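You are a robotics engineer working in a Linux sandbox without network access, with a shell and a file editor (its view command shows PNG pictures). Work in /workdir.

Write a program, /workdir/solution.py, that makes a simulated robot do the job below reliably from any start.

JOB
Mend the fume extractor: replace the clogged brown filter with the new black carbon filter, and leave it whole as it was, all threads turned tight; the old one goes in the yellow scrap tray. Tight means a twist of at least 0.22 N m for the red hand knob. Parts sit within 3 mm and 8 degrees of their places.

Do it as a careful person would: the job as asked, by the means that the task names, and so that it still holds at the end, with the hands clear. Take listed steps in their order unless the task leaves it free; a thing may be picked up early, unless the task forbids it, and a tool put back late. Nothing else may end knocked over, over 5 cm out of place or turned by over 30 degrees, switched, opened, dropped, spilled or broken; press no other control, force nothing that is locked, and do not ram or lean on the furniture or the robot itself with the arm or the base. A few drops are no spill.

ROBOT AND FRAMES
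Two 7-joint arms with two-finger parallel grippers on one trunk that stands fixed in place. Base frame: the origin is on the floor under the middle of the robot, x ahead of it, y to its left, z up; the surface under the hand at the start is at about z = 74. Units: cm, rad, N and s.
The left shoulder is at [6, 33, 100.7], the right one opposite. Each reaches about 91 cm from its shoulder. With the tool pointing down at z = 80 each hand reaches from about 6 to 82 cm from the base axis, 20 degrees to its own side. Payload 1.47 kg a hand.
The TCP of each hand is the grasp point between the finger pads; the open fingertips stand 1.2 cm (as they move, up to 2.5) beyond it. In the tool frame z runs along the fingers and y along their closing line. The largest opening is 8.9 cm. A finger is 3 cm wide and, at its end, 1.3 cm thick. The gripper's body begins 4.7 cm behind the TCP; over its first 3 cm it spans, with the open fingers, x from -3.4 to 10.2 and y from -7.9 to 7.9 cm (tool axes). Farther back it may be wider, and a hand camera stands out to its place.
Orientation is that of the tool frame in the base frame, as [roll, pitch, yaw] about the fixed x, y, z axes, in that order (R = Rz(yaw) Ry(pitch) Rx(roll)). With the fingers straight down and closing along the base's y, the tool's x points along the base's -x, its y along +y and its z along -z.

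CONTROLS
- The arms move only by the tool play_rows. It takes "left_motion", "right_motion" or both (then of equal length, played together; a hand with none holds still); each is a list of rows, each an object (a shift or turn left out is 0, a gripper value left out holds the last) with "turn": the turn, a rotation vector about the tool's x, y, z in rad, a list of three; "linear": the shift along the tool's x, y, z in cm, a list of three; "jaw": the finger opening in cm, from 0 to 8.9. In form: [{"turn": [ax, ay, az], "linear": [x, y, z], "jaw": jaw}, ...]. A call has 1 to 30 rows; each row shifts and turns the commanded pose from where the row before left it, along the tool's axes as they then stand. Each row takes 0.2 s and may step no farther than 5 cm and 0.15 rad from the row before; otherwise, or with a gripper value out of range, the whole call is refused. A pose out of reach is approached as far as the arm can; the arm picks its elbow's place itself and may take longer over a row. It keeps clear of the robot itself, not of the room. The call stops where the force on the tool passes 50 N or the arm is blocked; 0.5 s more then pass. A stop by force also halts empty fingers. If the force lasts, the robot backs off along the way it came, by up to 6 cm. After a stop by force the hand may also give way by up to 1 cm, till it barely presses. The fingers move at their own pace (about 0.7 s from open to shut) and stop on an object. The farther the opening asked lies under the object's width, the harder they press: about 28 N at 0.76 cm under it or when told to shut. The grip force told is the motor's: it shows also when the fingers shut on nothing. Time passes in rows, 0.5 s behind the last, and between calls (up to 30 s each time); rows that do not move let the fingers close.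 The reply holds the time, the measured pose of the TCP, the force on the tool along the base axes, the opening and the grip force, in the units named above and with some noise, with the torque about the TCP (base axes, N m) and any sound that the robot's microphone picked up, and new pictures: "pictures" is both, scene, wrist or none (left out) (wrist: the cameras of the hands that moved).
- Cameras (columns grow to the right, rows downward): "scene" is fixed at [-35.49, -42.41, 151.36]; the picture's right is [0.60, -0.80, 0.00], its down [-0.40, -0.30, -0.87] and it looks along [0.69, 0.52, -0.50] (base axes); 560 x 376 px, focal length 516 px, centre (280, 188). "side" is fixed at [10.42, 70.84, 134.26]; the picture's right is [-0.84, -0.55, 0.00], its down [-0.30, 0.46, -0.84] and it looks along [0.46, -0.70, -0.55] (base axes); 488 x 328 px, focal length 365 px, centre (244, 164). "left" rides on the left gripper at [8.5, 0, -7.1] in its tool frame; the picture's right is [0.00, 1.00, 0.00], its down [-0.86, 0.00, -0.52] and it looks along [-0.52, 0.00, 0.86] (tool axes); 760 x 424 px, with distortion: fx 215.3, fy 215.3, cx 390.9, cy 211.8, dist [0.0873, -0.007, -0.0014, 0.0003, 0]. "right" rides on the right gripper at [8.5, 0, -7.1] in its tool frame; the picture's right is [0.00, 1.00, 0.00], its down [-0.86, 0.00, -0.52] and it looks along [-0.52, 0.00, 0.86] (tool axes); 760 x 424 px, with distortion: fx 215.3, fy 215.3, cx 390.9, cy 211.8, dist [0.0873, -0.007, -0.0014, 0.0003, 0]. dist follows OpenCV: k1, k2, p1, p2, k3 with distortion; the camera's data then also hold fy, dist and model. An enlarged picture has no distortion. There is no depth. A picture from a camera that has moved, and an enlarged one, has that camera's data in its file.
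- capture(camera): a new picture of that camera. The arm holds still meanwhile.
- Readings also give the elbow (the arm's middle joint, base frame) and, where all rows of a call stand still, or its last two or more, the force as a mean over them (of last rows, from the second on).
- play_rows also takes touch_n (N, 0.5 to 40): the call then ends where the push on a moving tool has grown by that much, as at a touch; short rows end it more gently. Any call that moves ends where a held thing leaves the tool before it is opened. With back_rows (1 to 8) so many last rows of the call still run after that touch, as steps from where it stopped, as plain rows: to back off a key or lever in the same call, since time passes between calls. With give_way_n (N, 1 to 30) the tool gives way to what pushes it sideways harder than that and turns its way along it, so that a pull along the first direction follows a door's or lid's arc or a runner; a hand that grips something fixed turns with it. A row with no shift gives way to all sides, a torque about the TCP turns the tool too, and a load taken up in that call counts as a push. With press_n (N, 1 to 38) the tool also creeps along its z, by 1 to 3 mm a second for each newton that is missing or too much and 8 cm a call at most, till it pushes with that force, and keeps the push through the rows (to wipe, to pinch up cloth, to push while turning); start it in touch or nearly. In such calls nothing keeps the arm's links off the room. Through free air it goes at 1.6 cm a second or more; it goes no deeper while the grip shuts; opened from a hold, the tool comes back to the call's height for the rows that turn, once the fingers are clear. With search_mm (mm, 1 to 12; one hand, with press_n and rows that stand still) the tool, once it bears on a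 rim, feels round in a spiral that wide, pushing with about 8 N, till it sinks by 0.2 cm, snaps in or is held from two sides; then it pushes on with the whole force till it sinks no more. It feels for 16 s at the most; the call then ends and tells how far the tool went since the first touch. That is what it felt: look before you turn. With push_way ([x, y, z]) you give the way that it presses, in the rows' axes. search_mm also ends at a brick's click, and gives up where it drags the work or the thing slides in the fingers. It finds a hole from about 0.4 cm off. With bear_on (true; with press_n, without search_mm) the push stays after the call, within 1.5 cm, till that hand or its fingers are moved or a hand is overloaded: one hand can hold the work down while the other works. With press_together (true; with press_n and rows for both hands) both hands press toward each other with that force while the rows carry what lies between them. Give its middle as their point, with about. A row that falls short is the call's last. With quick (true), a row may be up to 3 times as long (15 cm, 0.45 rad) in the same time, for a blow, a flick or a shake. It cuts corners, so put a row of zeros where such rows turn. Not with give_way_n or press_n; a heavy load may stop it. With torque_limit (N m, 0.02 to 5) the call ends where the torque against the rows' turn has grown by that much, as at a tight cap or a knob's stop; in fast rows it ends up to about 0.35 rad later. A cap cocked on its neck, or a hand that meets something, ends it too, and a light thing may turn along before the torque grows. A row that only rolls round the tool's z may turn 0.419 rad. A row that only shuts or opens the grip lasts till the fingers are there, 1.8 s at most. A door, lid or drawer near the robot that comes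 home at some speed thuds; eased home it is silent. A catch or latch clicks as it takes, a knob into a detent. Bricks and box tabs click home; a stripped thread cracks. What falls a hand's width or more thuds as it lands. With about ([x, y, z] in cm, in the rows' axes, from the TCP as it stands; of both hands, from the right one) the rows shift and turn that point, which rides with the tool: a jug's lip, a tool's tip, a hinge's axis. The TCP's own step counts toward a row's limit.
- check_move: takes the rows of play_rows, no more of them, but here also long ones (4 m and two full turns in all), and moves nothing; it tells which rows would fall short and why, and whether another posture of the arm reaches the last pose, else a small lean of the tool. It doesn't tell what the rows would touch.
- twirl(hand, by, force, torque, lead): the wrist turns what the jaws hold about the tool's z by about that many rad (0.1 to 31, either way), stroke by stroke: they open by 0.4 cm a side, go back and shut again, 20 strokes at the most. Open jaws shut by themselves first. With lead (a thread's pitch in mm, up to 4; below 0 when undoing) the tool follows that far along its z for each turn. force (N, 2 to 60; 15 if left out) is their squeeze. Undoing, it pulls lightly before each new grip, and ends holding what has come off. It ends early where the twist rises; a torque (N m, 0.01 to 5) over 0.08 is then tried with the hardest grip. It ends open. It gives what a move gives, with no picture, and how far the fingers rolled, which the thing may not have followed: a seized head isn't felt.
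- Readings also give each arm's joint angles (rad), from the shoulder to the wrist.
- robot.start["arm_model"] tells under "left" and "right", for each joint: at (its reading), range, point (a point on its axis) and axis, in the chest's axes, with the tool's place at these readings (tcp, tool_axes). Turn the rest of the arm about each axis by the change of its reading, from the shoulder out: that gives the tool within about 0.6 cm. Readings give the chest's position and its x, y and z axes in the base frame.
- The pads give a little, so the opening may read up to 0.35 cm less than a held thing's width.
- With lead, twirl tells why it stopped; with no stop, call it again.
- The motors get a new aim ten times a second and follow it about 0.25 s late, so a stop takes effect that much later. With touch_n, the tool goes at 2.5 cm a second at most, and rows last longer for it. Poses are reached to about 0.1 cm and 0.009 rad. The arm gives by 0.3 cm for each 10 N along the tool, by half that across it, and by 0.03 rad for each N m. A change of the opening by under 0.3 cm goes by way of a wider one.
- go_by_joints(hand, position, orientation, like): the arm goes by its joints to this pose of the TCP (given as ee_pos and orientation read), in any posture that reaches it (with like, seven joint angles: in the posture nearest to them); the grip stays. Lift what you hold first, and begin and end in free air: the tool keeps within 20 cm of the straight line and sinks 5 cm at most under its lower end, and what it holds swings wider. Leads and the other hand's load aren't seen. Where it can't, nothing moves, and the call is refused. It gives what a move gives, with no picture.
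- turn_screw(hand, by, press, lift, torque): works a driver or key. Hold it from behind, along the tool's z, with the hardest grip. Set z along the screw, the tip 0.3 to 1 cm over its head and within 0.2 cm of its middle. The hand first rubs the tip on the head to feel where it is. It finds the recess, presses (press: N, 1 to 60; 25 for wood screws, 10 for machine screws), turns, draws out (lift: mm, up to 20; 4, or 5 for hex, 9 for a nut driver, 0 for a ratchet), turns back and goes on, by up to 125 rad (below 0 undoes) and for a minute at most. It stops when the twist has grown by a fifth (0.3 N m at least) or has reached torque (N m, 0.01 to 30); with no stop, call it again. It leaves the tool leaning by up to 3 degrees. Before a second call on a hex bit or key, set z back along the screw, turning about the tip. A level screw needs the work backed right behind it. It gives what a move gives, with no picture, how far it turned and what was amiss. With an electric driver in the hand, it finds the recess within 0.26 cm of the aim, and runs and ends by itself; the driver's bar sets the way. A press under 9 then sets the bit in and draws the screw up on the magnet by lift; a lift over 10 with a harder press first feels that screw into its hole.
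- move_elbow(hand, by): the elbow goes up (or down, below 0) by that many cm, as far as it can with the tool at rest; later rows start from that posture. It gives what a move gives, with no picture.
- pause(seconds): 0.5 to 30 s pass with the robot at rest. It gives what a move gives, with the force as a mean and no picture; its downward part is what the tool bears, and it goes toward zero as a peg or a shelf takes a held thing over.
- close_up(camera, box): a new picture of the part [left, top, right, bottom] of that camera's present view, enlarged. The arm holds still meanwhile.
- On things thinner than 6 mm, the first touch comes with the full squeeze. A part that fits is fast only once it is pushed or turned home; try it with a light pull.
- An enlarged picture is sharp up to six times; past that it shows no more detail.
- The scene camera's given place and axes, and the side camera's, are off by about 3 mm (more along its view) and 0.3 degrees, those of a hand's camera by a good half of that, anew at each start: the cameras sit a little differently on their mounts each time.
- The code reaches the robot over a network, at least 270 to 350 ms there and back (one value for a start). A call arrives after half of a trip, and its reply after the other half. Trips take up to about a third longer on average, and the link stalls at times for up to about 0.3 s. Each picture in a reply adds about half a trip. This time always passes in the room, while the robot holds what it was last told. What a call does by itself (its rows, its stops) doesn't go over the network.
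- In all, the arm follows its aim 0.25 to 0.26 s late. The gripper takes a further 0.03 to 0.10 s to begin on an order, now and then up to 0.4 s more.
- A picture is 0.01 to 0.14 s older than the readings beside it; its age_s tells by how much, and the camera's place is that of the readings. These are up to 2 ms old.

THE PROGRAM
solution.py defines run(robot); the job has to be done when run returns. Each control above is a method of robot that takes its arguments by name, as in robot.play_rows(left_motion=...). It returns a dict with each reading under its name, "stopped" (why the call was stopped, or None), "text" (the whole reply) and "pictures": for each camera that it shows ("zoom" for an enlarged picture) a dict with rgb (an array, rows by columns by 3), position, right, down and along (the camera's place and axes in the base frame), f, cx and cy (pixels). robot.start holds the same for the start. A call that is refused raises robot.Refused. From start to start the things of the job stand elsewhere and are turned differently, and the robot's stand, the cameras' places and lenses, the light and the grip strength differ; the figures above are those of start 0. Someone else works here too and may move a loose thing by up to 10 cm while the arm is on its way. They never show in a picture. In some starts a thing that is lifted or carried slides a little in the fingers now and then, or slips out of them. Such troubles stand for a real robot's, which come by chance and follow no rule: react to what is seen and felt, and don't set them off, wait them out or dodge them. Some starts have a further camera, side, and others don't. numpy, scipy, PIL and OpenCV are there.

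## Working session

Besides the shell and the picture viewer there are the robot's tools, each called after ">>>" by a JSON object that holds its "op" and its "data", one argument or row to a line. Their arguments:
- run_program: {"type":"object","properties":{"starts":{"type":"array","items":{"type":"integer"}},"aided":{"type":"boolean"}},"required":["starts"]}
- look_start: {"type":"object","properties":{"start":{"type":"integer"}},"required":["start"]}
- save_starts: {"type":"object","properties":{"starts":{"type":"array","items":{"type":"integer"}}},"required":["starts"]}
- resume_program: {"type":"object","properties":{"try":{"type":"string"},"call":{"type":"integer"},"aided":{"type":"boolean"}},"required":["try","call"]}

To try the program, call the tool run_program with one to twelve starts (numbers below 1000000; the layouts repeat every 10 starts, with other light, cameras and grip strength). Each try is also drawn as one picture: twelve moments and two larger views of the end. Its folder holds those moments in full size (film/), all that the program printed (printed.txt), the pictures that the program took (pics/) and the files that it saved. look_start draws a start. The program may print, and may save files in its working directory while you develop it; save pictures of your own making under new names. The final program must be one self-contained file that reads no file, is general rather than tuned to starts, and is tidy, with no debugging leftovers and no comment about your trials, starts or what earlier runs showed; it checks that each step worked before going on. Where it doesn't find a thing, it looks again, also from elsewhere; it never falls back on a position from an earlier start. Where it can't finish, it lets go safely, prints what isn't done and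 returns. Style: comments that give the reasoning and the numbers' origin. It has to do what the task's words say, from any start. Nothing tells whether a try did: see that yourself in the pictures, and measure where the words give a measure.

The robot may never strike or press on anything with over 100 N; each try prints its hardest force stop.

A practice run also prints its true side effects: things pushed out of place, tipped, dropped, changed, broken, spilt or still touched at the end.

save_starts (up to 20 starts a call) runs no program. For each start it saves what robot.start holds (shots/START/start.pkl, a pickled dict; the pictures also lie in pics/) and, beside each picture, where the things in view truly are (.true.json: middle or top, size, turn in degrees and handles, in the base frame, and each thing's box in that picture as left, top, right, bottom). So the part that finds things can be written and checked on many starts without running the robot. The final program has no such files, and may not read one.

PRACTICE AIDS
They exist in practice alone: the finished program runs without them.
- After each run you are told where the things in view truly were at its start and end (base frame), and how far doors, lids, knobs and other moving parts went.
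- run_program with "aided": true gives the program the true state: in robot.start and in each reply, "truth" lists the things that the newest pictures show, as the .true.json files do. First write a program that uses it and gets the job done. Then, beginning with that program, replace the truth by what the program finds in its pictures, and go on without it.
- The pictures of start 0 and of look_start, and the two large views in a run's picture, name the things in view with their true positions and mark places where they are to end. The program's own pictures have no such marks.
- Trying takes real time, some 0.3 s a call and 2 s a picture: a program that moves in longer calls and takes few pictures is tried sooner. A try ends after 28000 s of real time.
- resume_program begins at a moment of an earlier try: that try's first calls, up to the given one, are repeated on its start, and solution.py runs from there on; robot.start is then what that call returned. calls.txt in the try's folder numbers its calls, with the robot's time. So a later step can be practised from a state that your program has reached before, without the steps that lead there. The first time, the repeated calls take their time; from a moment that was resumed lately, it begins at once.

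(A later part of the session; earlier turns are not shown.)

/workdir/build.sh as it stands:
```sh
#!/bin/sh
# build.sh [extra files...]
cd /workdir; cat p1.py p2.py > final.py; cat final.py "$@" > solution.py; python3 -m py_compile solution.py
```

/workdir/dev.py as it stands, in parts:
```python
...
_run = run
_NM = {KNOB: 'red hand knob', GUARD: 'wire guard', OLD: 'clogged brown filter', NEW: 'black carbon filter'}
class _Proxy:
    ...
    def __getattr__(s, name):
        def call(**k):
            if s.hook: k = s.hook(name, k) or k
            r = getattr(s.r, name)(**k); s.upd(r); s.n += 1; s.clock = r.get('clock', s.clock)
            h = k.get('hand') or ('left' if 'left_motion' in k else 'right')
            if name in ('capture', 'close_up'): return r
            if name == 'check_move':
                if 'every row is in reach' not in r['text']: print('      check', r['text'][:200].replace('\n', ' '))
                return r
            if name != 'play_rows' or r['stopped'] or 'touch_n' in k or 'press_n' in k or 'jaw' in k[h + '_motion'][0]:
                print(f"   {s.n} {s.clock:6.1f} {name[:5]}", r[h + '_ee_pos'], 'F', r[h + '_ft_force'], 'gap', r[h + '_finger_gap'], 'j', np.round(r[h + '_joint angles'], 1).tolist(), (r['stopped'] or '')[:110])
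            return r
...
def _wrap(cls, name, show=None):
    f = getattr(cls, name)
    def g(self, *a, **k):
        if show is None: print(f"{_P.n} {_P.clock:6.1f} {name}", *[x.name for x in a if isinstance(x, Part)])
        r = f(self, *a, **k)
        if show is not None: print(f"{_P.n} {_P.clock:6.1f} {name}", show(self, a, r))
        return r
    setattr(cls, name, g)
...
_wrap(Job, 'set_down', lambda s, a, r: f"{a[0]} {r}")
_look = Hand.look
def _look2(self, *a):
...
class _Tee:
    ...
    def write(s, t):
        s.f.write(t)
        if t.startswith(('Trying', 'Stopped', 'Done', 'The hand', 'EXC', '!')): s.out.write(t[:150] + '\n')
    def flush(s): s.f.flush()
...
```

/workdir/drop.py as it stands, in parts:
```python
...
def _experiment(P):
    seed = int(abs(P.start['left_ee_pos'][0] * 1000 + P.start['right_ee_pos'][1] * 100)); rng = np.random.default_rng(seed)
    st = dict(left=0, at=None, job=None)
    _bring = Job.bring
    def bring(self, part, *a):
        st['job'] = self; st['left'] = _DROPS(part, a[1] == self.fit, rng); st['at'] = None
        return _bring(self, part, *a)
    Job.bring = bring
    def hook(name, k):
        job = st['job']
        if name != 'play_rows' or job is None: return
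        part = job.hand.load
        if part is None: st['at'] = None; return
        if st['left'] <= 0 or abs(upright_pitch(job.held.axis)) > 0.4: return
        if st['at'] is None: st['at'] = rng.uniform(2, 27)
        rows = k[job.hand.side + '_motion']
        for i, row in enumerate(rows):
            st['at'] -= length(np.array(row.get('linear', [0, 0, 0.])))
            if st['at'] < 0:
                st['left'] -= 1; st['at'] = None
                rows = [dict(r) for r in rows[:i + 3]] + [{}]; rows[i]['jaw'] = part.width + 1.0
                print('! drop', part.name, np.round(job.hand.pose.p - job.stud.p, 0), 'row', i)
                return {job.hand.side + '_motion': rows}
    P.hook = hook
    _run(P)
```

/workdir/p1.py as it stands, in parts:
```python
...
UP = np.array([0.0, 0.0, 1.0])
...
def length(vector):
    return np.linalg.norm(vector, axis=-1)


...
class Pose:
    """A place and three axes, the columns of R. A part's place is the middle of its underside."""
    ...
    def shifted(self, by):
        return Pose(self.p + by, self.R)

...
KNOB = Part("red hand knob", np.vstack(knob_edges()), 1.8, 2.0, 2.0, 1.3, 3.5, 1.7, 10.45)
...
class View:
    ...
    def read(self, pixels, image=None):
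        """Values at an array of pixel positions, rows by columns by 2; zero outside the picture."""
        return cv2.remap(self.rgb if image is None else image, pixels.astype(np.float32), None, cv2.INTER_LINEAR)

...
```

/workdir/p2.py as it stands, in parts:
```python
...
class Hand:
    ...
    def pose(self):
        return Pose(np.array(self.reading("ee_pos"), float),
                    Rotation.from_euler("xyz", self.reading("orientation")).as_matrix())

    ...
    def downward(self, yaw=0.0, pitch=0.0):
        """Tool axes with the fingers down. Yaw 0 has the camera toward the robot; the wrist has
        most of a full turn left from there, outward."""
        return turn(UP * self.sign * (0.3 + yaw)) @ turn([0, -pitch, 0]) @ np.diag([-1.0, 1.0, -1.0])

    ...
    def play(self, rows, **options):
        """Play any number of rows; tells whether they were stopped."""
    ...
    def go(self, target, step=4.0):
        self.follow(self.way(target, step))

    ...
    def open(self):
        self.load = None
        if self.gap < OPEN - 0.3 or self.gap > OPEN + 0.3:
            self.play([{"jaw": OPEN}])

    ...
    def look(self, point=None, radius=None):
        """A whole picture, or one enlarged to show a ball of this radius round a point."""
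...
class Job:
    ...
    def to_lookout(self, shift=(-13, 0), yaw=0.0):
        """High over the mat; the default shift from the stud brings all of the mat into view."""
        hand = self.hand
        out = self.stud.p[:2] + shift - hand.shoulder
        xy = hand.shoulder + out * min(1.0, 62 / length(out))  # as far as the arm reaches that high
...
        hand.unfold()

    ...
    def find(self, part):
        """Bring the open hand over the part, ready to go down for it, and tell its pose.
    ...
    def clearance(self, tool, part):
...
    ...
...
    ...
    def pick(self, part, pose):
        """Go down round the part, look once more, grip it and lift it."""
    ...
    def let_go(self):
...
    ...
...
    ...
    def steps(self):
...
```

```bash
        self.mat = False  # for each cell round the extractor, whether the mat has been seen there
        self.free = None  # places on the mat, with the room round each
        self.known = {}  # where each part lay when last seen
        self.held = None  # pose of the part in the fingers, in the tool frame
        self.shunned = []  # tool axes with which a grip has just gone wrong
        self.tight = False

    # ---- getting the bearings

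    def find_extractor(self):
        """Pick the hand on the extractor's side, and gauge the stud and that hand's camera."""
        left, right = Hand(self.robot, "left"), Hand(self.robot, "right")
        guard = self.spot_stack(right) or self.spot_stack(left)
        for xy in ((45, 0), (45, -20), (40, 15), (58, -10)):
            if guard is None:
                self.stand_aside(left)
                right.go(Pose(at(xy, TABLE + LOOKOUT + 4), right.downward()))
                guard = self.spot_stack(right)
        if guard is None:
            raise Unfinished("the extractor is nowhere to be seen")
        self.hand, idle = (left, right) if guard.p[1] > 1 else (right, left)
        self.stand_aside(idle)
        self.stud = Pose(at(guard.p, self.table))
        self.to_lookout()
        self.hand.open()
        guard = self.spot_stack(self.hand)
        if guard is None:
            raise Unfinished("what looked like the extractor is none")
        self.calibrate(guard.shifted(UP * (KNOB.seat - GUARD.seat)).p)

    @staticmethod
    def stand_aside(hand):
        hand.go(Pose(at((30, 45 * hand.sign), TABLE + 38), hand.pose.R))

    @staticmethod
    def spot_stack(hand):
        """The guard's pose, if a red blob has a level guard and a brown filter under it.

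        The leaflet's pictures of the same parts fail this, since they stand on a slant.
        """
        knob_z = TABLE + KNOB.seat + KNOB.mark
        for point in marks(hand.look(), KNOB, np.array([60.0, 0.0, knob_z]), 32):
            view = hand.look(point, 10)
            fit = sightings(view, GUARD, [point], knob_z + np.arange(-4, 4.1, 0.5), np.eye(3)[None],
                            KNOB.seat + KNOB.mark - GUARD.seat)[0]
            if (fit.quality > 0.4 and fit.pose.tilt < 0.2 and abs(fit.pose.p[2] - TABLE - GUARD.seat) < 5
                    and is_brown(view, fit.pose.shifted(UP * (OLD.seat - GUARD.seat)))):
                return fit.pose
        return None

    def calibrate(self, foot):
        """Look at the knob from all round, and solve for its place and the camera's on the hand.

        The camera sits up to 0.3 cm off its given place, while the bores have 0.06 cm of play on
        the stud. Views half a turn apart see that error with opposite signs.
        """
        hand, views, pixels = self.hand, [], []
        for shift, yaw, pitch in (((0, 0, 13), 0, 0), ((0, 0, 8), 0, 0), ((0, 0, 8), 1.5, 0), ((0, 0, 8), 3, 0),
                                  ((0, 4 * hand.sign, 8.5), 1.5, 0), ((-4, 0, 8), 0, 0.35), ((0, 0, 5.5), 0, 0)):
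            hand.go(Pose(foot + shift, hand.downward(yaw, pitch)))
            hand.play([{}])
            view = hand.look(foot, 7.5)
            fits = sightings(view, KNOB, marks(view, KNOB, foot + UP * KNOB.mark, 3),
                             foot[2] + KNOB.mark + np.arange(-1.5, 1.6, 0.5), np.eye(3)[None])
            if fits and fits[0].quality > 0.7 and fits[0].pose.tilt < 0.15:
                views.append(view)
                pixels.append(view.project(fits[0].pose.point(UP * KNOB.height)))
                foot = np.mean([foot, fits[0].pose.p], 0)
        if len(views) < 5:
            raise Unfinished("the knob cannot be made out well enough to gauge the stud")

        def misses(x):
            """In units of what is to be expected: 0.4 px, and 0.2 cm and 0.003 rad for the mount."""
            hand.mount = MOUNT @ Pose(x[3:6], turn(x[6:]))
            for view in views:
                view.camera = view.tool @ hand.mount
            off = [(view.project(x[:3]) - pixel) / 0.4 for view, pixel in zip(views, pixels)]
            return np.concatenate(off + [x[3:6] / 0.2, x[6:] / 0.003])

        x = least_squares(misses, np.r_[foot + UP * KNOB.height, np.zeros(6)], loss="soft_l1",
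                          x_scale=[1] * 6 + [0.02] * 3).x
        misses(x)
        self.table = x[2] - KNOB.height - KNOB.seat
        self.stud = Pose(at(x, self.table), self.housing_axes(views[0], at(x, self.table + HOUSING)))
        self.guard_spin = track(views[1], GUARD, self.seat(GUARD)).pose.spin
        self.known = {part: self.seat(part) for part in (KNOB, GUARD, OLD)}

    @staticmethod
    def housing_axes(view, top):
        sides = circle(4)
        outline = np.vstack([edge(STEP, HOUSING * sides + along * np.cross(UP, sides), np.cross(UP, sides),
                                  sides, (UP, UP)) for along in np.linspace(-6, 6, 9)])
        axes = turn(np.outer(np.radians(np.arange(-45, 45, 2)), UP))
        return axes[agreement(view, view.grain(top), outline, np.tile(top, (len(axes), 1)), axes).argmax()]

    def seat(self, part):
        return Pose(self.stud.p + UP * part.seat, turn(UP * self.guard_spin))

    # ---- looking

    def to_lookout(self, shift=(-13, 0), yaw=0.0):
        """High over the mat; the default shift from the stud brings all of the mat into view."""
        hand = self.hand
        out = self.stud.p[:2] + shift - hand.shoulder
        xy = hand.shoulder + out * min(1.0, 62 / length(out))  # as far as the arm reaches that high
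        self.pass_over(Pose(at(xy, self.table + LOOKOUT), hand.downward(yaw)))
        hand.unfold()

    def survey(self):
        """Find the free parts of the mat, the spare filter while it lies there, and the tray."""
        for shift in ((-13, 0), (-8, 14), (-8, -16), (-18, 8), (2, 6)):
            self.to_lookout(shift)
            view = self.hand.look()
            self.map_mat(view)
            if NEW in self.known and not self.on_stud(self.known[NEW]):
                for fit in self.scan(view, NEW, self.known[NEW].p + UP * NEW.mark, 14)[:1]:
                    self.known[NEW] = fit.pose
            tray = self.spot_tray(view)
            if tray is not None:
                self.tray = tray
                return
        raise Unfinished("the scrap tray is nowhere to be seen")

    def spot_tray(self, view):
        cell = 0.25
        image, places = view.plan(self.stud.p + [-8, 0, TRAY_RIM], 45, cell)
        labels, count = ndimage.label(ndimage.binary_closing(yellowness(image) > 0.38, iterations=2))
        if count == 0:
            return None
        yellow = places[labels == np.bincount(labels.ravel())[1:].argmax() + 1]
        # Seen from aside, the near wall widens the blob. A line of sight that meets the tray's
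        # foot crosses the rim's level outside the rim, and one that meets the rim lands on the
        # table outside the foot: what the two outlines share is the tray itself.
        outlines = [cv2.convexHull(points[:, :2].astype(np.float32))
                    for points in (yellow, view.along_ray(yellow, self.table))]
        shared = cv2.intersectConvexConvex(*outlines)[1]
        if shared is None:
            return None
        middle, size, angle = cv2.minAreaRect(shared)
        if max(abs(side - 2 * TRAY_HALF) for side in size) > 1.8:
            return None
        return Pose(at(middle, self.table), turn(UP * np.radians(angle)))

    def map_mat(self, view):
        """The mat is what has the commonest colour round the extractor; all else is in the way."""
        cell = 0.5
        image, places = view.plan(self.stud.p, 32, cell)
        grey = np.log(image + 10)
        tint = grey - grey.mean(-1, keepdims=True)
        distance = length(places - self.stud.p)
        near = (distance > 9) & (distance < 22) & view.shows(places)
        samples = tint[near][::5]
        commonest = samples[(length(samples[:, None] - samples) < 0.03).sum(1).argmax()]
        alike = (length(tint - commonest) < 0.06) & view.shows(places)
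        brightness = grey.mean(-1) - np.median(grey.mean(-1)[alike & near])
        self.mat = self.mat | ndimage.binary_closing(alike & (brightness > -0.55) & (brightness < 0.35))
        self.free = places[self.mat], ndimage.distance_transform_edt(self.mat)[self.mat] * cell

    def free_spots(self, part, spacious=False):
        """Places to lay a part down, best first and apart from each other."""
        places, room = self.free
        taken = [(pose.p, other.radius) for other, pose in self.known.items() if other is not part]
        if part is KNOB and self.on_stud(self.known[OLD]) and not spacious:  # leave the large guard its place
            taken += [(spot, GUARD.radius) for spot in islice(self.free_spots(GUARD), 1)]
        for place, radius in taken:
            room = np.minimum(room, length((places - place)[:, :2]) - radius)
        distance, reach = length(places - self.stud.p), length(places[:, :2] - self.hand.shoulder)
        # Room counts up to 2.5 all round, or 8 for a slanting hand; then come a short way, and
        # that nothing is carried over the place.
        score = np.minimum(room - part.radius, 8 if spacious else 2.5) - 0.04 * distance - 0.01 * reach
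        for end in [self.tray.p] + [place for place, _ in taken]:
            route = np.linspace(at(self.stud.p, 0), at(end, 0), 20)[:, :2]
            aside = length(places[:, None, :2] - route).min(1)
            score -= 0.1 * np.maximum(NEW.radius + part.radius + 2 - aside, 0)
        # 13.5 from the stud, the gripper's body clears the stack; 66 is the reach with the tool down.
        score[(room < part.radius + 0.3) | (distance < 13.5) | (reach < 28) | (reach > 66)] = -np.inf
        while np.isfinite(score).any():
            spot = places[score.argmax()]
            yield spot
            score[length(places - spot) < part.radius + 4] = -np.inf

    def plausible(self, view, part, fit):
        """A good fit, of the right colour, to something that rests on what is there to rest on.

        Behind the extractor that is the table alone, as far back as 22: the leaflet stands there,
        and the knobs printed on it seem to hover or to lie beyond it.
        """
        ahead, aside, _ = self.stud.inverse().point(fit.pose.p)
        slack = 0.3 + 0.035 * length(fit.pose.p - view.camera.p)  # distance is told by size alone
        if max(abs(ahead), abs(aside)) < HOUSING + part.radius:
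            support = STUD_TOP
        else:
            support = TRAY_RIM if ahead < HOUSING else 0.0
        return (fit.quality > SURE and ahead < 22 and -2.5 < part.lowest(fit.pose) - self.table < support + slack
                and (part not in (OLD, NEW) or is_brown(view, fit.pose) == (part is OLD)))

    def scan(self, view, part, middle, half):
        """All that passes for this part in a square round a point, however it lies; best first."""
        points = list(marks(view, part, middle, half))
        if part is GUARD and length((middle - self.stud.p)[:2]) < half:  # the stud may fill its hole
            points.append(part.middle(self.seat(part)))
        fits = sightings(view, part, points, self.table + part.mark + np.arange(-0.5, 12, 1.0), leanings(part))
        return [fit for fit in fits if self.plausible(view, part, fit)]

    def see(self, part, guess):
        """The part's pose from a close look, if it is at or near the guess."""
        middle = part.middle(guess)
        view = self.hand.look(middle, 7.5)
        fit = track_either_way(view, part, guess)
        fits = [fit] if self.plausible(view, part, fit) else []
        if fit.quality < 0.75 or not fits:
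            fits += self.scan(view, part, middle, 10)
        if not fits:
            return None
        pose = max(fits, key=lambda fit: fit.quality).pose
        self.known[part] = pose.spun_like(self.known.get(part, pose))
        return self.known[part]

    def whereabouts(self, part):
        """Where the part may be, with a tool pose to look at it from: first where it last lay, then
        whatever shows from one lookout after another."""
        hand = self.hand
        if part in self.known:
            yield self.known[part], Pose(at(self.known[part].p, self.table + TRAVEL), hand.downward())
        tiles = [self.stud.p + [x, y, part.mark] for x, y in ((-8, -13), (-8, 13))]
        for shift, yaw in (((-13, 0), 0), ((4, -8), 1.5), ((-4, 16), 0), ((-22, 0), 0), ((-4, -22), 0), ((0, 8), 3)):
            self.to_lookout(shift, yaw)
            view = hand.look()
            fits = self.scan(view, part, self.stud.p + [-8, 0, part.mark], 40)
            for tile in tiles:
                if not fits:
                    fits = self.scan(hand.look(tile, 20), part, tile, 20)
            for fit in fits[:3]:  # down the line of sight, so that nothing comes between
                nearer = view.along_ray(fit.pose.p, view.camera.p[2] + TRAVEL - LOOKOUT)
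                yield fit.pose, view.tool.shifted(nearer - view.camera.p)

    def find(self, part):
        """Bring the open hand over the part, ready to go down for it, and tell its pose.

        The hand sinks only toward what it has just seen, and until two looks in a row agree.
        """
        for guess, viewpoint in self.whereabouts(part):
            self.pass_over(viewpoint)
            pose = self.see(part, guess)
            for _ in range(3):
                grasp = None if pose is None else self.grasp(part, pose)
                if grasp is None:
                    break
                self.approach(grasp.shifted(-grasp.axis * 4.5))
                aim, pose = pose, self.see(part, pose)
                if pose is not None and length(part.middle(pose) - part.middle(aim)) < 1 and pose.axis @ aim.axis > 0.9:
                    return pose
        raise Unfinished(f"the {part.name} is not to be found within reach")

    def check_grip(self):
        """See how the part sits in the fingers; it may have slid since it was gripped."""
        part, hand = self.hand.load, self.hand
        view = hand.look(part.middle(hand.pose @ self.held), 5.5)
        expected = view.tool @ self.held
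        fit = track(view, part, expected)
        if fit.quality < 0.75:  # between flat pads it can only slide, and swing about the closing line
            points = [part.middle(expected) + view.tool.R[:, 0] * x for x in (-1.0, -0.5, 0.0, 0.5, 1.0)]
            axes = turn(np.outer(np.arange(-0.6, 0.61, 0.1), view.tool.R[:, 1])) @ expected.R
            fits = sightings(view, part, points, points[2][2] + np.arange(-1.2, 0.7, 0.3), axes)
            fit = max([fit] + fits, key=lambda fit: fit.quality)
        if fit.quality < SURE:
            raise Setback(f"the {part.name} cannot be made out in the fingers")
        self.held = view.tool.inverse() @ fit.pose.spun_like(expected)

    # ---- keeping clear

    def surroundings(self, points, part):
        """How far each point is beside each known thing but the part, and how far above it."""
        def from_square(square):
            return np.abs(square.inverse().point(points)[:, :2]).max(1)

        def from_axis(place):
            return length((points - place)[:, :2])

        things = [(from_square(self.stud) - HOUSING, self.table + HOUSING),
                  (from_axis(self.stud.p) - 0.5, self.table + STUD_TOP),
                  (np.abs(from_square(self.tray) - TRAY_HALF) - 0.3, self.table + TRAY_RIM)]
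        for other, pose in self.known.items():
            if other is not part:
                things += [(from_axis(pose.p) - other.radius, pose.p[2] + other.body),
                           (from_axis(pose.p) - other.width / 2, pose.p[2] + other.height)]
        return np.array([beside for beside, _ in things]), np.array([points[:, 2] - top for _, top in things])

    def clearance(self, tool, part):
        """The least room between the open gripper at this pose and anything but the part."""
        points = tool.point(gripper_points(OPEN))
        ahead, _, height = self.stud.inverse().point(points).T
        # The leaflet may stand right behind the extractor, or behind a part that lies farther
        # back. It leans away by half its height.
        leaflet = max(HOUSING, self.stud.inverse().point(tool.point(UP * TIP))[0]) + 2.5 + 0.5 * height
        return min(np.maximum(*self.surroundings(points, part)).min(), (leaflet - ahead).min(),
                   height.min() + 1.0)  # the fingertips are meant to come close to the table

    def roomiest(self, tools, part, least):
        """Of these tool poses, given in order of liking, the first in reach among those with most room."""
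        room = np.array([min(self.clearance(tool, part), 1.2)
                         - sum(angle_between(tool.R, axes) < 0.2 for axes in self.shunned) for tool in tools])
        order = np.argsort(-np.round(room / 0.3), kind="stable")
        return next((tools[i] for i in order if room[i] > least and self.hand.reaches(tools[i])), None)

    def least_height(self, tool):
        """How low the loaded hand may be at this place and keep 1 cm from all that is known."""
        part = self.hand.load
        points = np.vstack([tool.point(gripper_points(part.width)), part.bulk(tool @ self.held)])
        beside, above = self.surroundings(points, part)
        return tool.p[2] + (1.0 - above[beside < 1.0]).max(initial=self.table + CARRY - points[:, 2].min())

    # ---- moving

    def pass_over(self, target):
        """Take the empty hand up and across, over everything, to this pose or above it."""
        self.hand.rise(self.table + TRAVEL)
        self.hand.go(Pose(at(target.p, max(self.table + TRAVEL, target.p[2])), target.R))

    def approach(self, target):
        """Take the empty hand to a pose near things, going down by touch."""
        hand = self.hand
        if not hand.pose.near(Pose(at(target.p, hand.pose.p[2]), target.R), 2.0, 0.3):
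            self.pass_over(target)
        if not hand.pose.near(target, 0.3, 0.03) and (hand.feel(target) or not hand.pose.near(target, 1.5, 0.2)):
            raise Setback("the hand did not get where it was sent")

    def carry(self, target):
        """Bring the load over a place at 7.5 cm/s, as low as things allow: should it slip, it falls little."""
        hand, step = self.hand, 1.5
        way = hand.way(Pose(at(target.p, hand.pose.p[2]), target.R), step)
        heights = [self.least_height(tool) for tool in way]
        poses = way[:1]
        for tool, z in zip(way[1:], np.maximum(heights[:-1], heights[1:])):
            climb = z - poses[-1].p[2]
            count = int(abs(climb) / step + 0.7)  # a slight climb is taken in stride
            poses += [poses[-1].shifted(UP * climb * k / count) for k in range(1, count + 1)]
            poses.append(Pose(at(tool.p, z), tool.R))
        hand.follow(poses)
        if not hand.pose.near(poses[-1], 1.0, 0.1):
            raise Setback("the load did not get where it was sent")

    def on_stud(self, pose):
        return (length((pose.point(UP) - self.stud.p)[:2]) < 0.6 and pose.tilt < 0.3
                and HOUSING - 1 < pose.p[2] - self.table < STUD_TOP + 0.2)

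    def grasp(self, part, pose):
        """A tool pose with the fingers along the part's axis, round its hub; None if there is none."""
        axis = pose.axis if pose.tilt > 0.07 else UP
        place = pose.point(UP * part.height) + axis * (TIP - part.depth)
        if self.on_stud(pose):
            return Pose(at(self.stud.p, place[2]), self.hand.downward())
        if part is KNOB and pose.tilt > 0.2:  # where it cannot be righted, it is moved to more room first
            return self.righting_grasp(pose, 0.1) or self.roomiest(self.cross_grasps(pose), part, -1.5)
        return self.roomiest([Pose(place, lean(axis) @ self.hand.downward(yaw)) for yaw in YAWS], part, -1.5)

    def cross_grasps(self, pose):
        """Grips across a knob that has tumbled, with the closing line level."""
        heading = self.hand.sign * np.arctan2(pose.axis[1], pose.axis[0]) - 0.3
        yaws = YAWS if pose.tilt > np.pi - 0.2 else sorted(np.mod([heading, heading + np.pi], 2 * np.pi))
        tools = []
        for pitch in (0.0, -0.3, 0.5, 0.3, -0.6, -0.95):
            for yaw in yaws:
                R = self.hand.downward(yaw, pitch)
                # The knob well between the pads, but their lower corner 0.25 over what it lies on.
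                place = KNOB.middle(pose) - R[:, 2] * 1.7
                place[2] = max(place[2], KNOB.lowest(pose) + 0.25 + TIP * np.cos(pitch) + 1.5 * abs(np.sin(pitch)))
                tools.append(Pose(place, R))
        return tools

    def righting_grasp(self, pose, least):
        """A grip from which pitching the hand stands the knob up, or takes it from its top to its side."""
        def tilt_after(tool):
            axis = pose.axis @ tool.R
            return abs(upright_pitch(axis) - laying_pitch(axis))

        goal = 0.3 if pose.tilt < 2.0 else np.pi / 2 + 0.25
        return self.roomiest([tool for tool in self.cross_grasps(pose) if tilt_after(tool) < goal], KNOB, least)

    def pick(self, part, pose):
        """Go down round the part, look once more, grip it and lift it."""
        hand = self.hand
        grasp = self.grasp(part, pose)
        if grasp is None:
            raise Setback(f"the {part.name} lies out of reach")
        self.approach(grasp.shifted(-grasp.axis * 4.5))
        hand.settle(grasp.shifted(-grasp.axis * 2.5), 0.15)
        touched = hand.feel(grasp)
        if length(hand.pose.p - grasp.p) > (0.35 if touched else 1.0):
            raise Setback(f"the fingers did not get down to the {part.name}")
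        fit = track(hand.look(part.middle(pose), 5.5), part, pose)
        moved = part.middle(fit.pose) - part.middle(pose)
        if fit.quality < SURE or length(moved) > 0.7:
            raise Setback(f"the {part.name} is no longer where it was seen")
        stacked = self.on_stud(pose)
        if not touched:
            hand.settle(grasp if stacked else grasp.shifted(moved), 0.07)
        hand.shut(part)
        self.shunned.clear()
        if stacked and part is KNOB:
            self.unscrew()
            self.held = Pose(UP * (TIP - part.depth + part.height), hand.downward())
        else:
            self.held = hand.pose.inverse() @ pose.shifted(moved)
        # Straight up and slowly, until it is off the stud or free of what it leant on.
        lift = max(self.table + STUD_TOP + 0.7 - pose.p[2], 2.0) if stacked else 2.0
        hand.go(hand.pose.shifted(UP * lift), 1.0)
        self.check_grip()

    def unscrew(self):
        """The stud has a thread of 1 mm pitch; the knob comes off after six turns, or three calls."""
        self.tight = False
        for _ in range(8):
            self.hand.twirl(by=-31, lead=-1.0)
            if self.hand.holds(KNOB):
                self.hand.load = KNOB
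                return
            if self.hand.gap < KNOB.width - 0.5:
                raise Setback("the knob left the fingers as it came off")
        raise Unfinished("the knob does not come off")

    def set_down(self, spot):
        """Lay the part in the fingers on a spot; False, with it still held, if something is in the way."""
        hand, part = self.hand, self.hand.load
        tools = []
        for yaw in YAWS:
            tool = Pose(np.zeros(3), hand.downward(yaw, laying_pitch(self.held.axis)))
            lying = tool @ self.held
            tool = tool.shifted(spot - at(part.middle(lying), part.lowest(lying)))
            if lying.tilt < 1.0 or self.righting_grasp(tool @ self.held, 0.6):  # with room to go on from its side
                tools.append(tool)
        tool = self.roomiest(tools, part, 0.0)
        if tool is None:
            return False
        self.carry(tool)
        touched = hand.feel(tool.shifted(-UP * 1.5), 3.0, 0.4)
        if not touched or hand.pose.p[2] > tool.p[2] + 1.0:
            self.check_grip()
            if not touched or part.lowest(hand.pose @ self.held) > spot[2] + 1.0:
                return False
        self.release()
        return True

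    def release(self):
        hand = self.hand
        self.known[hand.load] = hand.pose @ self.held
        hand.open()
        hand.back_off()

    def slants(self):
        """Whether the part sits so askew in the fingers that the hand must slant to hold it level."""
        return abs(upright_pitch(self.held.axis)) > 0.35

    def park(self):
        part = self.hand.load
        if not any(self.set_down(spot) for spot in islice(self.free_spots(part, self.slants()), 6)):
            raise Setback(f"there is no free place for the {part.name}")

    def scrap(self):
        if not self.set_down(self.tray.p + UP * TRAY_FLOOR):
            raise Setback("the brown filter could not be laid in the tray")

    def fit(self):
        """Thread the part in the fingers on the stud, and let go once it is down."""
        hand, part = self.hand, self.hand.load
        if self.slants():  # lay it down, to take it again straight
            self.park()
            return
        if part is GUARD:  # its spokes as they were; failing that, a sixth of a turn on
            spins = self.guard_spin + SIXTH * np.array([0, 1, -1, 2, -2])
        else:
            spins = [(Pose(hand.pose.p, hand.downward()) @ self.held).spin]
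        places = [Pose(self.stud.p + UP * (STUD_TOP + 0.7), turn(UP * spin)) for spin in spins]
        over = next((place for place in places if hand.reaches(place @ self.held.inverse())), places[0])
        self.carry(over @ self.held.inverse())
        for attempt in range(4):
            self.check_grip()
            tool = over @ self.held.inverse()
            hand.settle(tool)
            hand.feel(tool.shifted(-UP * 1.7), 3.0, 0.2)
            self.check_grip()
            if attempt > 0 and self.stuck():  # the bore's edge is on the stud: feel round for the hole
                hand.play([{}] * 3, press_n=5, search_mm=4)
                self.check_grip()
            if not self.stuck():
                break
            hand.go(hand.pose.shifted(UP * 1.0), 0.5)
        else:
            raise Setback(f"the {part.name} does not go on the stud")
        if part is KNOB:
            self.release()
            self.tighten()
        else:  # the bore rubs on the stud with a few N on the way down
            hand.feel(tool.shifted(UP * (part.seat - STUD_TOP - 0.8)), 9.0, 0.3)
            self.release()
            self.known[part] = Pose(self.seat(part).p, self.known[part].R)

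    def stuck(self):
        return (self.hand.pose @ self.held).p[2] > self.table + STUD_TOP - 0.2

    def tighten(self):
        """Turn the knob until the twist rises, seeing before each bout of strokes that it is on the stud."""
        hand = self.hand
        for _ in range(8):
            pose = self.see(KNOB, self.known[KNOB])
            if pose is None or not self.on_stud(pose):
                raise Setback("the knob has left the stud")
            grasp = self.grasp(KNOB, pose)
            if hand.pose.p[2] > grasp.p[2] + 1.5:
                self.approach(grasp)
            hand.settle(Pose(grasp.p, hand.pose.R))
            self.tight = "torque" in hand.twirl(by=31, lead=1.0, torque=TORQUE)
            self.known[KNOB] = Pose(hand.pose.point(UP * (TIP - KNOB.depth + KNOB.height)))
            if self.tight:
                hand.back_off()
                return
        raise Setback("the knob turns without getting tight")

    def let_go(self):
        """Lay down what is still held, on a free spot or else where it is, and draw the open hand up."""
        hand = self.hand
        if hand.load is not None:
            try:
                self.park()
            except Setback:
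                if hand.load is not None:
                    hand.feel(Pose(at(hand.pose.p, self.table), hand.pose.R), 3.0)
                    self.release()
        hand.open()
        if hand.pose.p[2] < self.table + TRAVEL - 4.5:
            hand.back_off()
        hand.rise(self.table + TRAVEL)

    # ---- the steps

    def is_parked(self, part, pose):
        """Level on the table, clear of the tray and the other parts, and not in the guard's only place."""
        others = all(length((pose.p - there.p)[:2]) > part.radius + other.radius
                     for other, there in self.known.items() if other is not part)
        return (others and pose.tilt < 0.15 and abs(pose.p[2] - self.table) < 0.8
                and np.abs(self.tray.inverse().point(pose.p)[:2]).max() > TRAY_HALF
                and next(self.free_spots(GUARD), None) is not None)

    def is_scrapped(self, part, pose):
        inside = np.abs(self.tray.inverse().point(pose.p)[:2]).max() < TRAY_HALF - part.radius + 0.7
        return inside and pose.tilt < 0.1 and pose.p[2] < self.table + TRAY_FLOOR + 0.8

    def is_seated(self, part, pose):
        """Within the 3 mm and 8 degrees that the job allows, less what the camera may be out by."""
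        turned = part is GUARD and abs(wrap(pose.spin - self.guard_spin, SIXTH)) > np.radians(4)
        return (self.on_stud(pose) and abs(pose.p[2] - self.table - part.seat) < 0.28
                and pose.tilt < np.radians(6) and not turned and (part is not KNOB or self.tight))

    def bring(self, part, put, in_place):
        """Find the part, take it and put it down, until a look shows it in place.

        One that has fallen into place for good is taken up again and put there properly.
        """
        for _ in range(TRIES):
            try:
                self.let_go()
                self.survey()
                pose = self.find(part)
                if put != self.park or not in_place(part, pose):
                    self.pick(part, pose)
                    put()
                    pose = self.see(part, self.known[part])
                if pose is None or not in_place(part, pose):
                    raise Setback(f"the {part.name} is not in place yet")
                return
            except Setback as setback:
                print(f"Trying again: {setback}.")
                self.shunned.append(self.hand.pose.R)
        raise Unfinished(f"the {part.name} is not in place after {TRIES} tries")

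    def find_spare(self):
        """Nothing is taken apart before the new filter has been seen."""
        self.survey()
        for guess, viewpoint in self.whereabouts(NEW):
            self.pass_over(viewpoint)
            if self.see(NEW, guess) is not None:
                return
        raise Unfinished("the black filter is nowhere to be seen")

    def steps(self):
        return [("finding the extractor", self.find_extractor),
                ("finding the black filter", self.find_spare),
                ("taking off the knob", lambda: self.bring(KNOB, self.park, self.is_parked)),
                ("taking off the guard", lambda: self.bring(GUARD, self.park, self.is_parked)),
                ("putting the brown filter in the tray", lambda: self.bring(OLD, self.scrap, self.is_scrapped)),
                ("fitting the black filter", lambda: self.bring(NEW, self.fit, self.is_seated)),
                ("fitting the guard", lambda: self.bring(GUARD, self.fit, self.is_seated)),
                ("screwing on the knob", lambda: self.bring(KNOB, self.fit, self.is_seated)),
                ("clearing the hand", self.to_lookout)]


def run(robot):
    job = Job(robot)
    steps = job.steps()
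    for index, (_, step) in enumerate(steps):
        try:
            step()
        except (Setback, Unfinished, robot.Refused) as reason:
            print(f"Stopped: {reason}. Not done: {', '.join(name for name, _ in steps[index:])}.")
            try:
                if job.hand is not None:
                    job.let_go()
            except (Setback, robot.Refused) as hindrance:
                print(f"The hand could not be drawn back: {hindrance}.")
            return
    print("Done: the black filter is in, the knob is tight and the brown filter lies in the tray.")
E
./build.sh dev.py && python3 -m pyflakes final.py 2>/dev/null; awk 'length>120' final.py
```

```text
(no output)
```

```bash
cd /workdir && cat > ex3.py <<'E'


def _experiment(P):
    seed = int(abs(P.start['left_ee_pos'][0] * 1000 + P.start['right_ee_pos'][1] * 100)) + _SEED; rng = np.random.default_rng(seed)
    job = Job(P)
    for name, step in job.steps()[:3]: step()
    hand = job.hand
    res = []
    try:
        for k in range(_N):
            try:
                job.let_go(); job.pick(KNOB, job.find(KNOB))
                while True:
                    off = np.array([rng.uniform(-16, 5), rng.uniform(-18, 18), 0])
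                    if 7 < length(off) < 20: break
                tool = Pose(job.stud.p + off, hand.downward(0, rng.choice([0, 0.6, -0.9])))
                job.carry(tool); hand.go(hand.pose.shifted(UP * rng.uniform(0, 3)))
                hand.open()
            except Setback as e:
                print('setup', e)
            hand.play([{}] * 10)
            job.let_go(); job.to_lookout(); hand.look()
            t = P.T['red hand knob']; c0 = P.clock
            line = f"{k} n{P.n} at {np.round(np.array(t['centre']) - job.stud.p, 0)} tilt {t['tilt']}"
            print('DROP', line); res.append(line)
            job.bring(KNOB, job.park, job.is_parked)
            res[-1] += f" -> ok {P.clock - c0:.0f}s tilt {P.T['red hand knob']['tilt']}"
    finally:
        open('res.txt', 'w').write('\n'.join(res) + '\n')
_SEED, _N = 0, 8
E
python3 - <<'E'
s=open('/workdir/dev.py').read()
s=s.replace("if t.startswith(('Trying', 'Stopped', 'Done', 'The hand', 'EXC', '!'))","if t.startswith(('Stopped', 'Done', 'The hand', 'EXC', '!'))")
s=s.replace("if name != 'play_rows' or r['stopped'] or 'touch_n' in k or","if name != 'play_rows' or r['stopped'] or")
s=s.replace("if 'every row is in reach' not in r['text']: print('      check', r['text'][:200].replace('\\n', ' '))","if 'every row is in reach' not in r['text']: print('      check', r['text'][:90].replace('\\n', ' '))")
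s=s.replace("_look = Hand.look","""def _tl(s, R):
    return f"tool tilt {np.degrees(np.arccos(-R[2, 2])):.0f} toward {np.degrees(np.arctan2(-R[1, 2], -R[0, 2])):.0f} cam {np.degrees(np.arctan2(R[1, 0], R[0, 0])):.0f}"
_wrap(Job, 'grasp', lambda s, a, r: 'None' if r is None else f"{np.round(r.p, 1)} {_tl(s, r.R)} clear {s.clearance(r, a[0]):.1f}")
_look = Hand.look""")
open('/workdir/dev.py','w').write(s)
E
./build.sh dev.py ex3.py
```

```text
(no output)
```

>>> {"op": "run_program", "data": {
  "starts": [30,31,37,36],
  "aided": true
}}

```text
start 30: the program ran to its end; ended at 970 s after 410 calls; force stops 0; side effects: none; picture: runs/013_start30/film.png
truly, at the start (base frame, cm): black carbon filter middle [47.7, -1.9, 75.3], turned 130.0 degrees; wire guard middle [60.5, 11.0, 83.0], turned -90.0 degrees; red hand knob middle [60.5, 11.0, 85.5], turned -90.0 degrees; clogged brown filter middle [60.5, 11.0, 81.9], turned -90.0 degrees; fume scrap top [46.5, 27.5, 74.4], turned -90.0 degrees; yellow scrap tray middle [46.5, 27.5, 75.5], turned -90.0 degrees; brown probe block middle [39.7, -20.5, 75.2], turned -84.0 degrees; brown probe block middle [39.7, -25.3, 75.2], turned -90.0 degrees; brown probe block middle [39.7, -30.1, 75.2], turned -83.0 degrees; clear press plate middle [48.5, -30.0, 75.6], turned -90.0 degrees; white end stop middle [58.0, -23.0, 75.6], turned -90.0 degrees; brown probe block middle [39.7, -34.9, 75.2], turned -96.0 degrees
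truly, at the end (base frame, cm): black carbon filter middle [47.6, -2.1, 75.3], turned 131.0 degrees; wire guard middle [60.5, 11.0, 83.0], turned -90.0 degrees; red hand knob middle [51.3, 17.3, 75.0], turned -178.0 degrees; clogged brown filter middle [60.5, 11.0, 81.9], turned -90.0 degrees; fume scrap top [46.5, 27.6, 74.4], turned -90.0 degrees; leaflet middle [82.0, 10.9, 87.3], turned -102.0 degrees; yellow scrap tray middle [46.5, 27.6, 75.5], turned -90.0 degrees; brown probe block middle [39.7, -44.5, 75.2], turned -92.0 degrees; brown probe block middle [39.7, -39.7, 75.2], turned -89.0 degrees; brown probe block middle [39.7, -34.9, 75.2], turned -96.0 degrees; brown probe block middle [39.7, -30.1, 75.2], turned -83.0 degrees; sample strip middle [48.5, -51.5, 75.5], turned -90.0 degrees; brown probe block middle [39.7, -25.3, 75.2], turned -90.0 degrees; clear press plate middle [48.5, -30.0, 75.6], turned -90.0 degrees
EXC Unfinished('the red hand knob is not to be found within reach')

start 31: the program ran to its end; ended at 1166 s after 502 calls; force stops 0; side effects: none; picture: runs/013_start31/film.png
truly, at the start (base frame, cm): black carbon filter middle [42.2, -21.0, 75.3], turned 21.0 degrees; wire guard middle [55.5, -4.0, 83.0], turned -90.0 degrees; red hand knob middle [55.5, -4.0, 85.5], turned -90.0 degrees; clogged brown filter middle [55.5, -4.0, 81.9], turned -90.0 degrees; fume scrap top [41.5, 12.5, 74.4], turned -90.0 degrees; yellow scrap tray middle [41.5, 12.5, 75.5], turned -90.0 degrees; brown probe block middle [34.7, -35.5, 75.2], turned -84.0 degrees; brown probe block middle [34.7, -40.3, 75.2], turned -90.0 degrees
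truly, at the end (base frame, cm): black carbon filter middle [42.3, -21.4, 75.3], turned 21.0 degrees; wire guard middle [55.5, -4.0, 83.0], turned -90.0 degrees; red hand knob middle [46.3, -2.5, 75.0], turned 123.0 degrees; clogged brown filter middle [55.5, -4.0, 81.9], turned -90.0 degrees; fume scrap top [41.5, 12.5, 74.4], turned -90.0 degrees; yellow scrap tray middle [41.5, 12.5, 75.5], turned -90.0 degrees; leaflet middle [79.0, -10.9, 87.3], turned -96.0 degrees
EXC Unfinished('the red hand knob is not to be found within reach')

start 37: the program ran to its end; ended at 752 s after 330 calls; force stops 0; side effects: none; picture: runs/013_start37/film.png
truly, at the start (base frame, cm): black carbon filter middle [45.7, -9.6, 75.3], turned 133.0 degrees; wire guard middle [60.5, -4.0, 83.0], turned -90.0 degrees; red hand knob middle [60.5, -4.0, 85.5], turned -90.0 degrees; clogged brown filter middle [60.5, -4.0, 81.9], turned -90.0 degrees; fume scrap top [46.5, 12.5, 74.4], turned -90.0 degrees; brown probe block middle [39.7, -35.5, 75.2], turned -84.0 degrees; brown probe block middle [39.7, -40.3, 75.2], turned -90.0 degrees; yellow scrap tray middle [46.5, 12.5, 75.5], turned -90.0 degrees; white end stop middle [58.0, -38.0, 75.6], turned -90.0 degrees; clear press plate middle [48.5, -45.0, 75.6], turned -90.0 degrees; brown probe block middle [39.7, -45.1, 75.2], turned -83.0 degrees; brown probe block middle [39.7, -49.9, 75.2], turned -96.0 degrees; white end stop middle [66.2, -39.0, 75.6], turned 90.0 degrees; brown probe block middle [39.7, -54.7, 75.2], turned -89.0 degrees
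truly, at the end (base frame, cm): black carbon filter middle [46.1, -9.3, 75.3], turned 135.0 degrees; wire guard middle [60.5, -4.0, 83.0], turned -90.0 degrees; red hand knob middle [57.7, 5.8, 75.0], turned -153.0 degrees; clogged brown filter middle [60.5, -4.0, 81.9], turned -90.0 degrees; fume scrap top [46.5, 12.6, 74.4], turned -90.0 degrees; yellow scrap tray middle [46.5, 12.6, 75.5], turned -90.0 degrees; leaflet middle [87.3, -5.1, 87.3], turned -78.0 degrees
EXC Unfinished('the red hand knob is not in place after 16 tries')

start 36: the program ran to its end; ended at 1478 s after 681 calls; force stops 0; side effects: none; picture: runs/013_start36/film.png
truly, at the start (base frame, cm): black carbon filter middle [42.8, -2.3, 75.3], turned 72.0 degrees; wire guard middle [55.5, 6.0, 83.0], turned -90.0 degrees; red hand knob middle [55.5, 6.0, 85.5], turned -90.0 degrees; clogged brown filter middle [55.5, 6.0, 81.9], turned -90.0 degrees; fume scrap top [41.5, 22.5, 74.4], turned -90.0 degrees; yellow scrap tray middle [41.5, 22.5, 75.5], turned -90.0 degrees; brown probe block middle [34.7, -25.5, 75.2], turned -84.0 degrees; brown probe block middle [34.7, -30.3, 75.2], turned -90.0 degrees; white end stop middle [53.0, -28.0, 75.6], turned -90.0 degrees; clear press plate middle [43.5, -35.0, 75.6], turned -90.0 degrees; brown probe block middle [34.7, -35.1, 75.2], turned -83.0 degrees
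truly, at the end (base frame, cm): black carbon filter middle [42.8, -2.4, 75.3], turned 72.0 degrees; wire guard middle [55.5, 6.0, 83.0], turned -90.0 degrees; red hand knob middle [45.1, 11.4, 75.8], turned 90.0 degrees; clogged brown filter middle [55.5, 6.0, 81.9], turned -90.0 degrees; fume scrap top [43.4, 21.8, 74.4], turned -95.0 degrees; yellow scrap tray middle [43.4, 21.8, 75.5], turned -95.0 degrees; leaflet middle [78.6, 4.9, 87.3], turned -90.0 degrees; brown probe block middle [34.7, -44.7, 75.2], turned -89.0 degrees; brown probe block middle [34.7, -49.5, 75.2], turned -92.0 degrees; brown probe block middle [34.7, -39.9, 75.2], turned -96.0 degrees; brown probe block middle [34.7, -35.1, 75.2], turned -83.0 degrees; brown probe block middle [34.7, -30.3, 75.2], turned -90.0 degrees; clear press plate middle [43.5, -35.0, 75.6], turned -90.0 degrees; sample strip middle [43.5, -56.5, 75.5], turned -90.0 degrees; brown probe block middle [34.7, -25.5, 75.2], turned -84.0 degrees; white end stop middle [53.0, -28.0, 75.6], turned -90.0 degrees
solution.py:1321: RuntimeWarning: invalid value encountered in arccos
  return f"tool tilt {np.degrees(np.arccos(-R[2, 2])):.0f} toward {np.degrees(np.arctan2(-R[1, 2], -R[0, 2])):.0f} cam {np.degrees(np.arctan2(R[1, 0], R[0, 0])):.0f}"
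EXC Unfinished('the red hand knob is not to be found within reach')
```

```bash
cd /workdir && for f in runs/013_*; do echo $f; cat $f/res.txt; grep ^Trying $f/trace.txt | sort | uniq -c; done
```

```text
runs/013_start30
0 n86 at [-11.  -1.   1.] tilt 0 -> ok 25s tilt 0
1 n123 at [-13.  -3.   1.] tilt 0 -> ok 15s tilt 0
2 n156 at [-10.   4.   1.] tilt 0 -> ok 16s tilt 0
3 n186 at [-17.  -3.   1.] tilt 180 -> ok 126s tilt 0
4 n276 at [-14.   1.   1.] tilt 0 -> ok 12s tilt 0
5 n305 at [-14.  12.   1.] tilt 0 -> ok 62s tilt 0
6 n360 at [-9.  6.  1.] tilt 0
      1 Trying again: the hand did not get where it was sent.
      1 Trying again: the red hand knob is not in place yet.
runs/013_start31
0 n80 at [  9. -28.   1.] tilt 180 -> ok 258s tilt 0
1 n226 at [ 11. -14.   1.] tilt 180 -> ok 186s tilt 0
2 n340 at [ 8. 12.  1.] tilt 180 -> ok 165s tilt 0
3 n452 at [-9.  1.  1.] tilt 0
      2 Trying again: the hand did not get where it was sent.
      7 Trying again: the red hand knob is not in place yet.
runs/013_start36
0 n83 at [11. 11.  1.] tilt 180 -> ok 141s tilt 0
1 n203 at [-12.   1.   1.] tilt 0 -> ok 67s tilt 0
2 n257 at [-14.   2.   1.] tilt 0 -> ok 15s tilt 0
3 n289 at [ 1. 21.  1.] tilt 180 -> ok 124s tilt 0
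4 n376 at [10. 15.  1.] tilt 180 -> ok 125s tilt 0
5 n474 at [-10.   5.   2.] tilt 90
     14 Trying again: the fingers did not get down to the red hand knob.
      1 Trying again: the load did not get where it was sent.
      2 Trying again: the red hand knob is not in place yet.
runs/013_start37
0 n85 at [-17.   1.   2.] tilt 90 -> ok 40s tilt 0
1 n131 at [-3. 10.  1.] tilt 180
      2 Trying again: the fingers did not get down to the red hand knob.
     14 Trying again: the hand did not get where it was sent.
```

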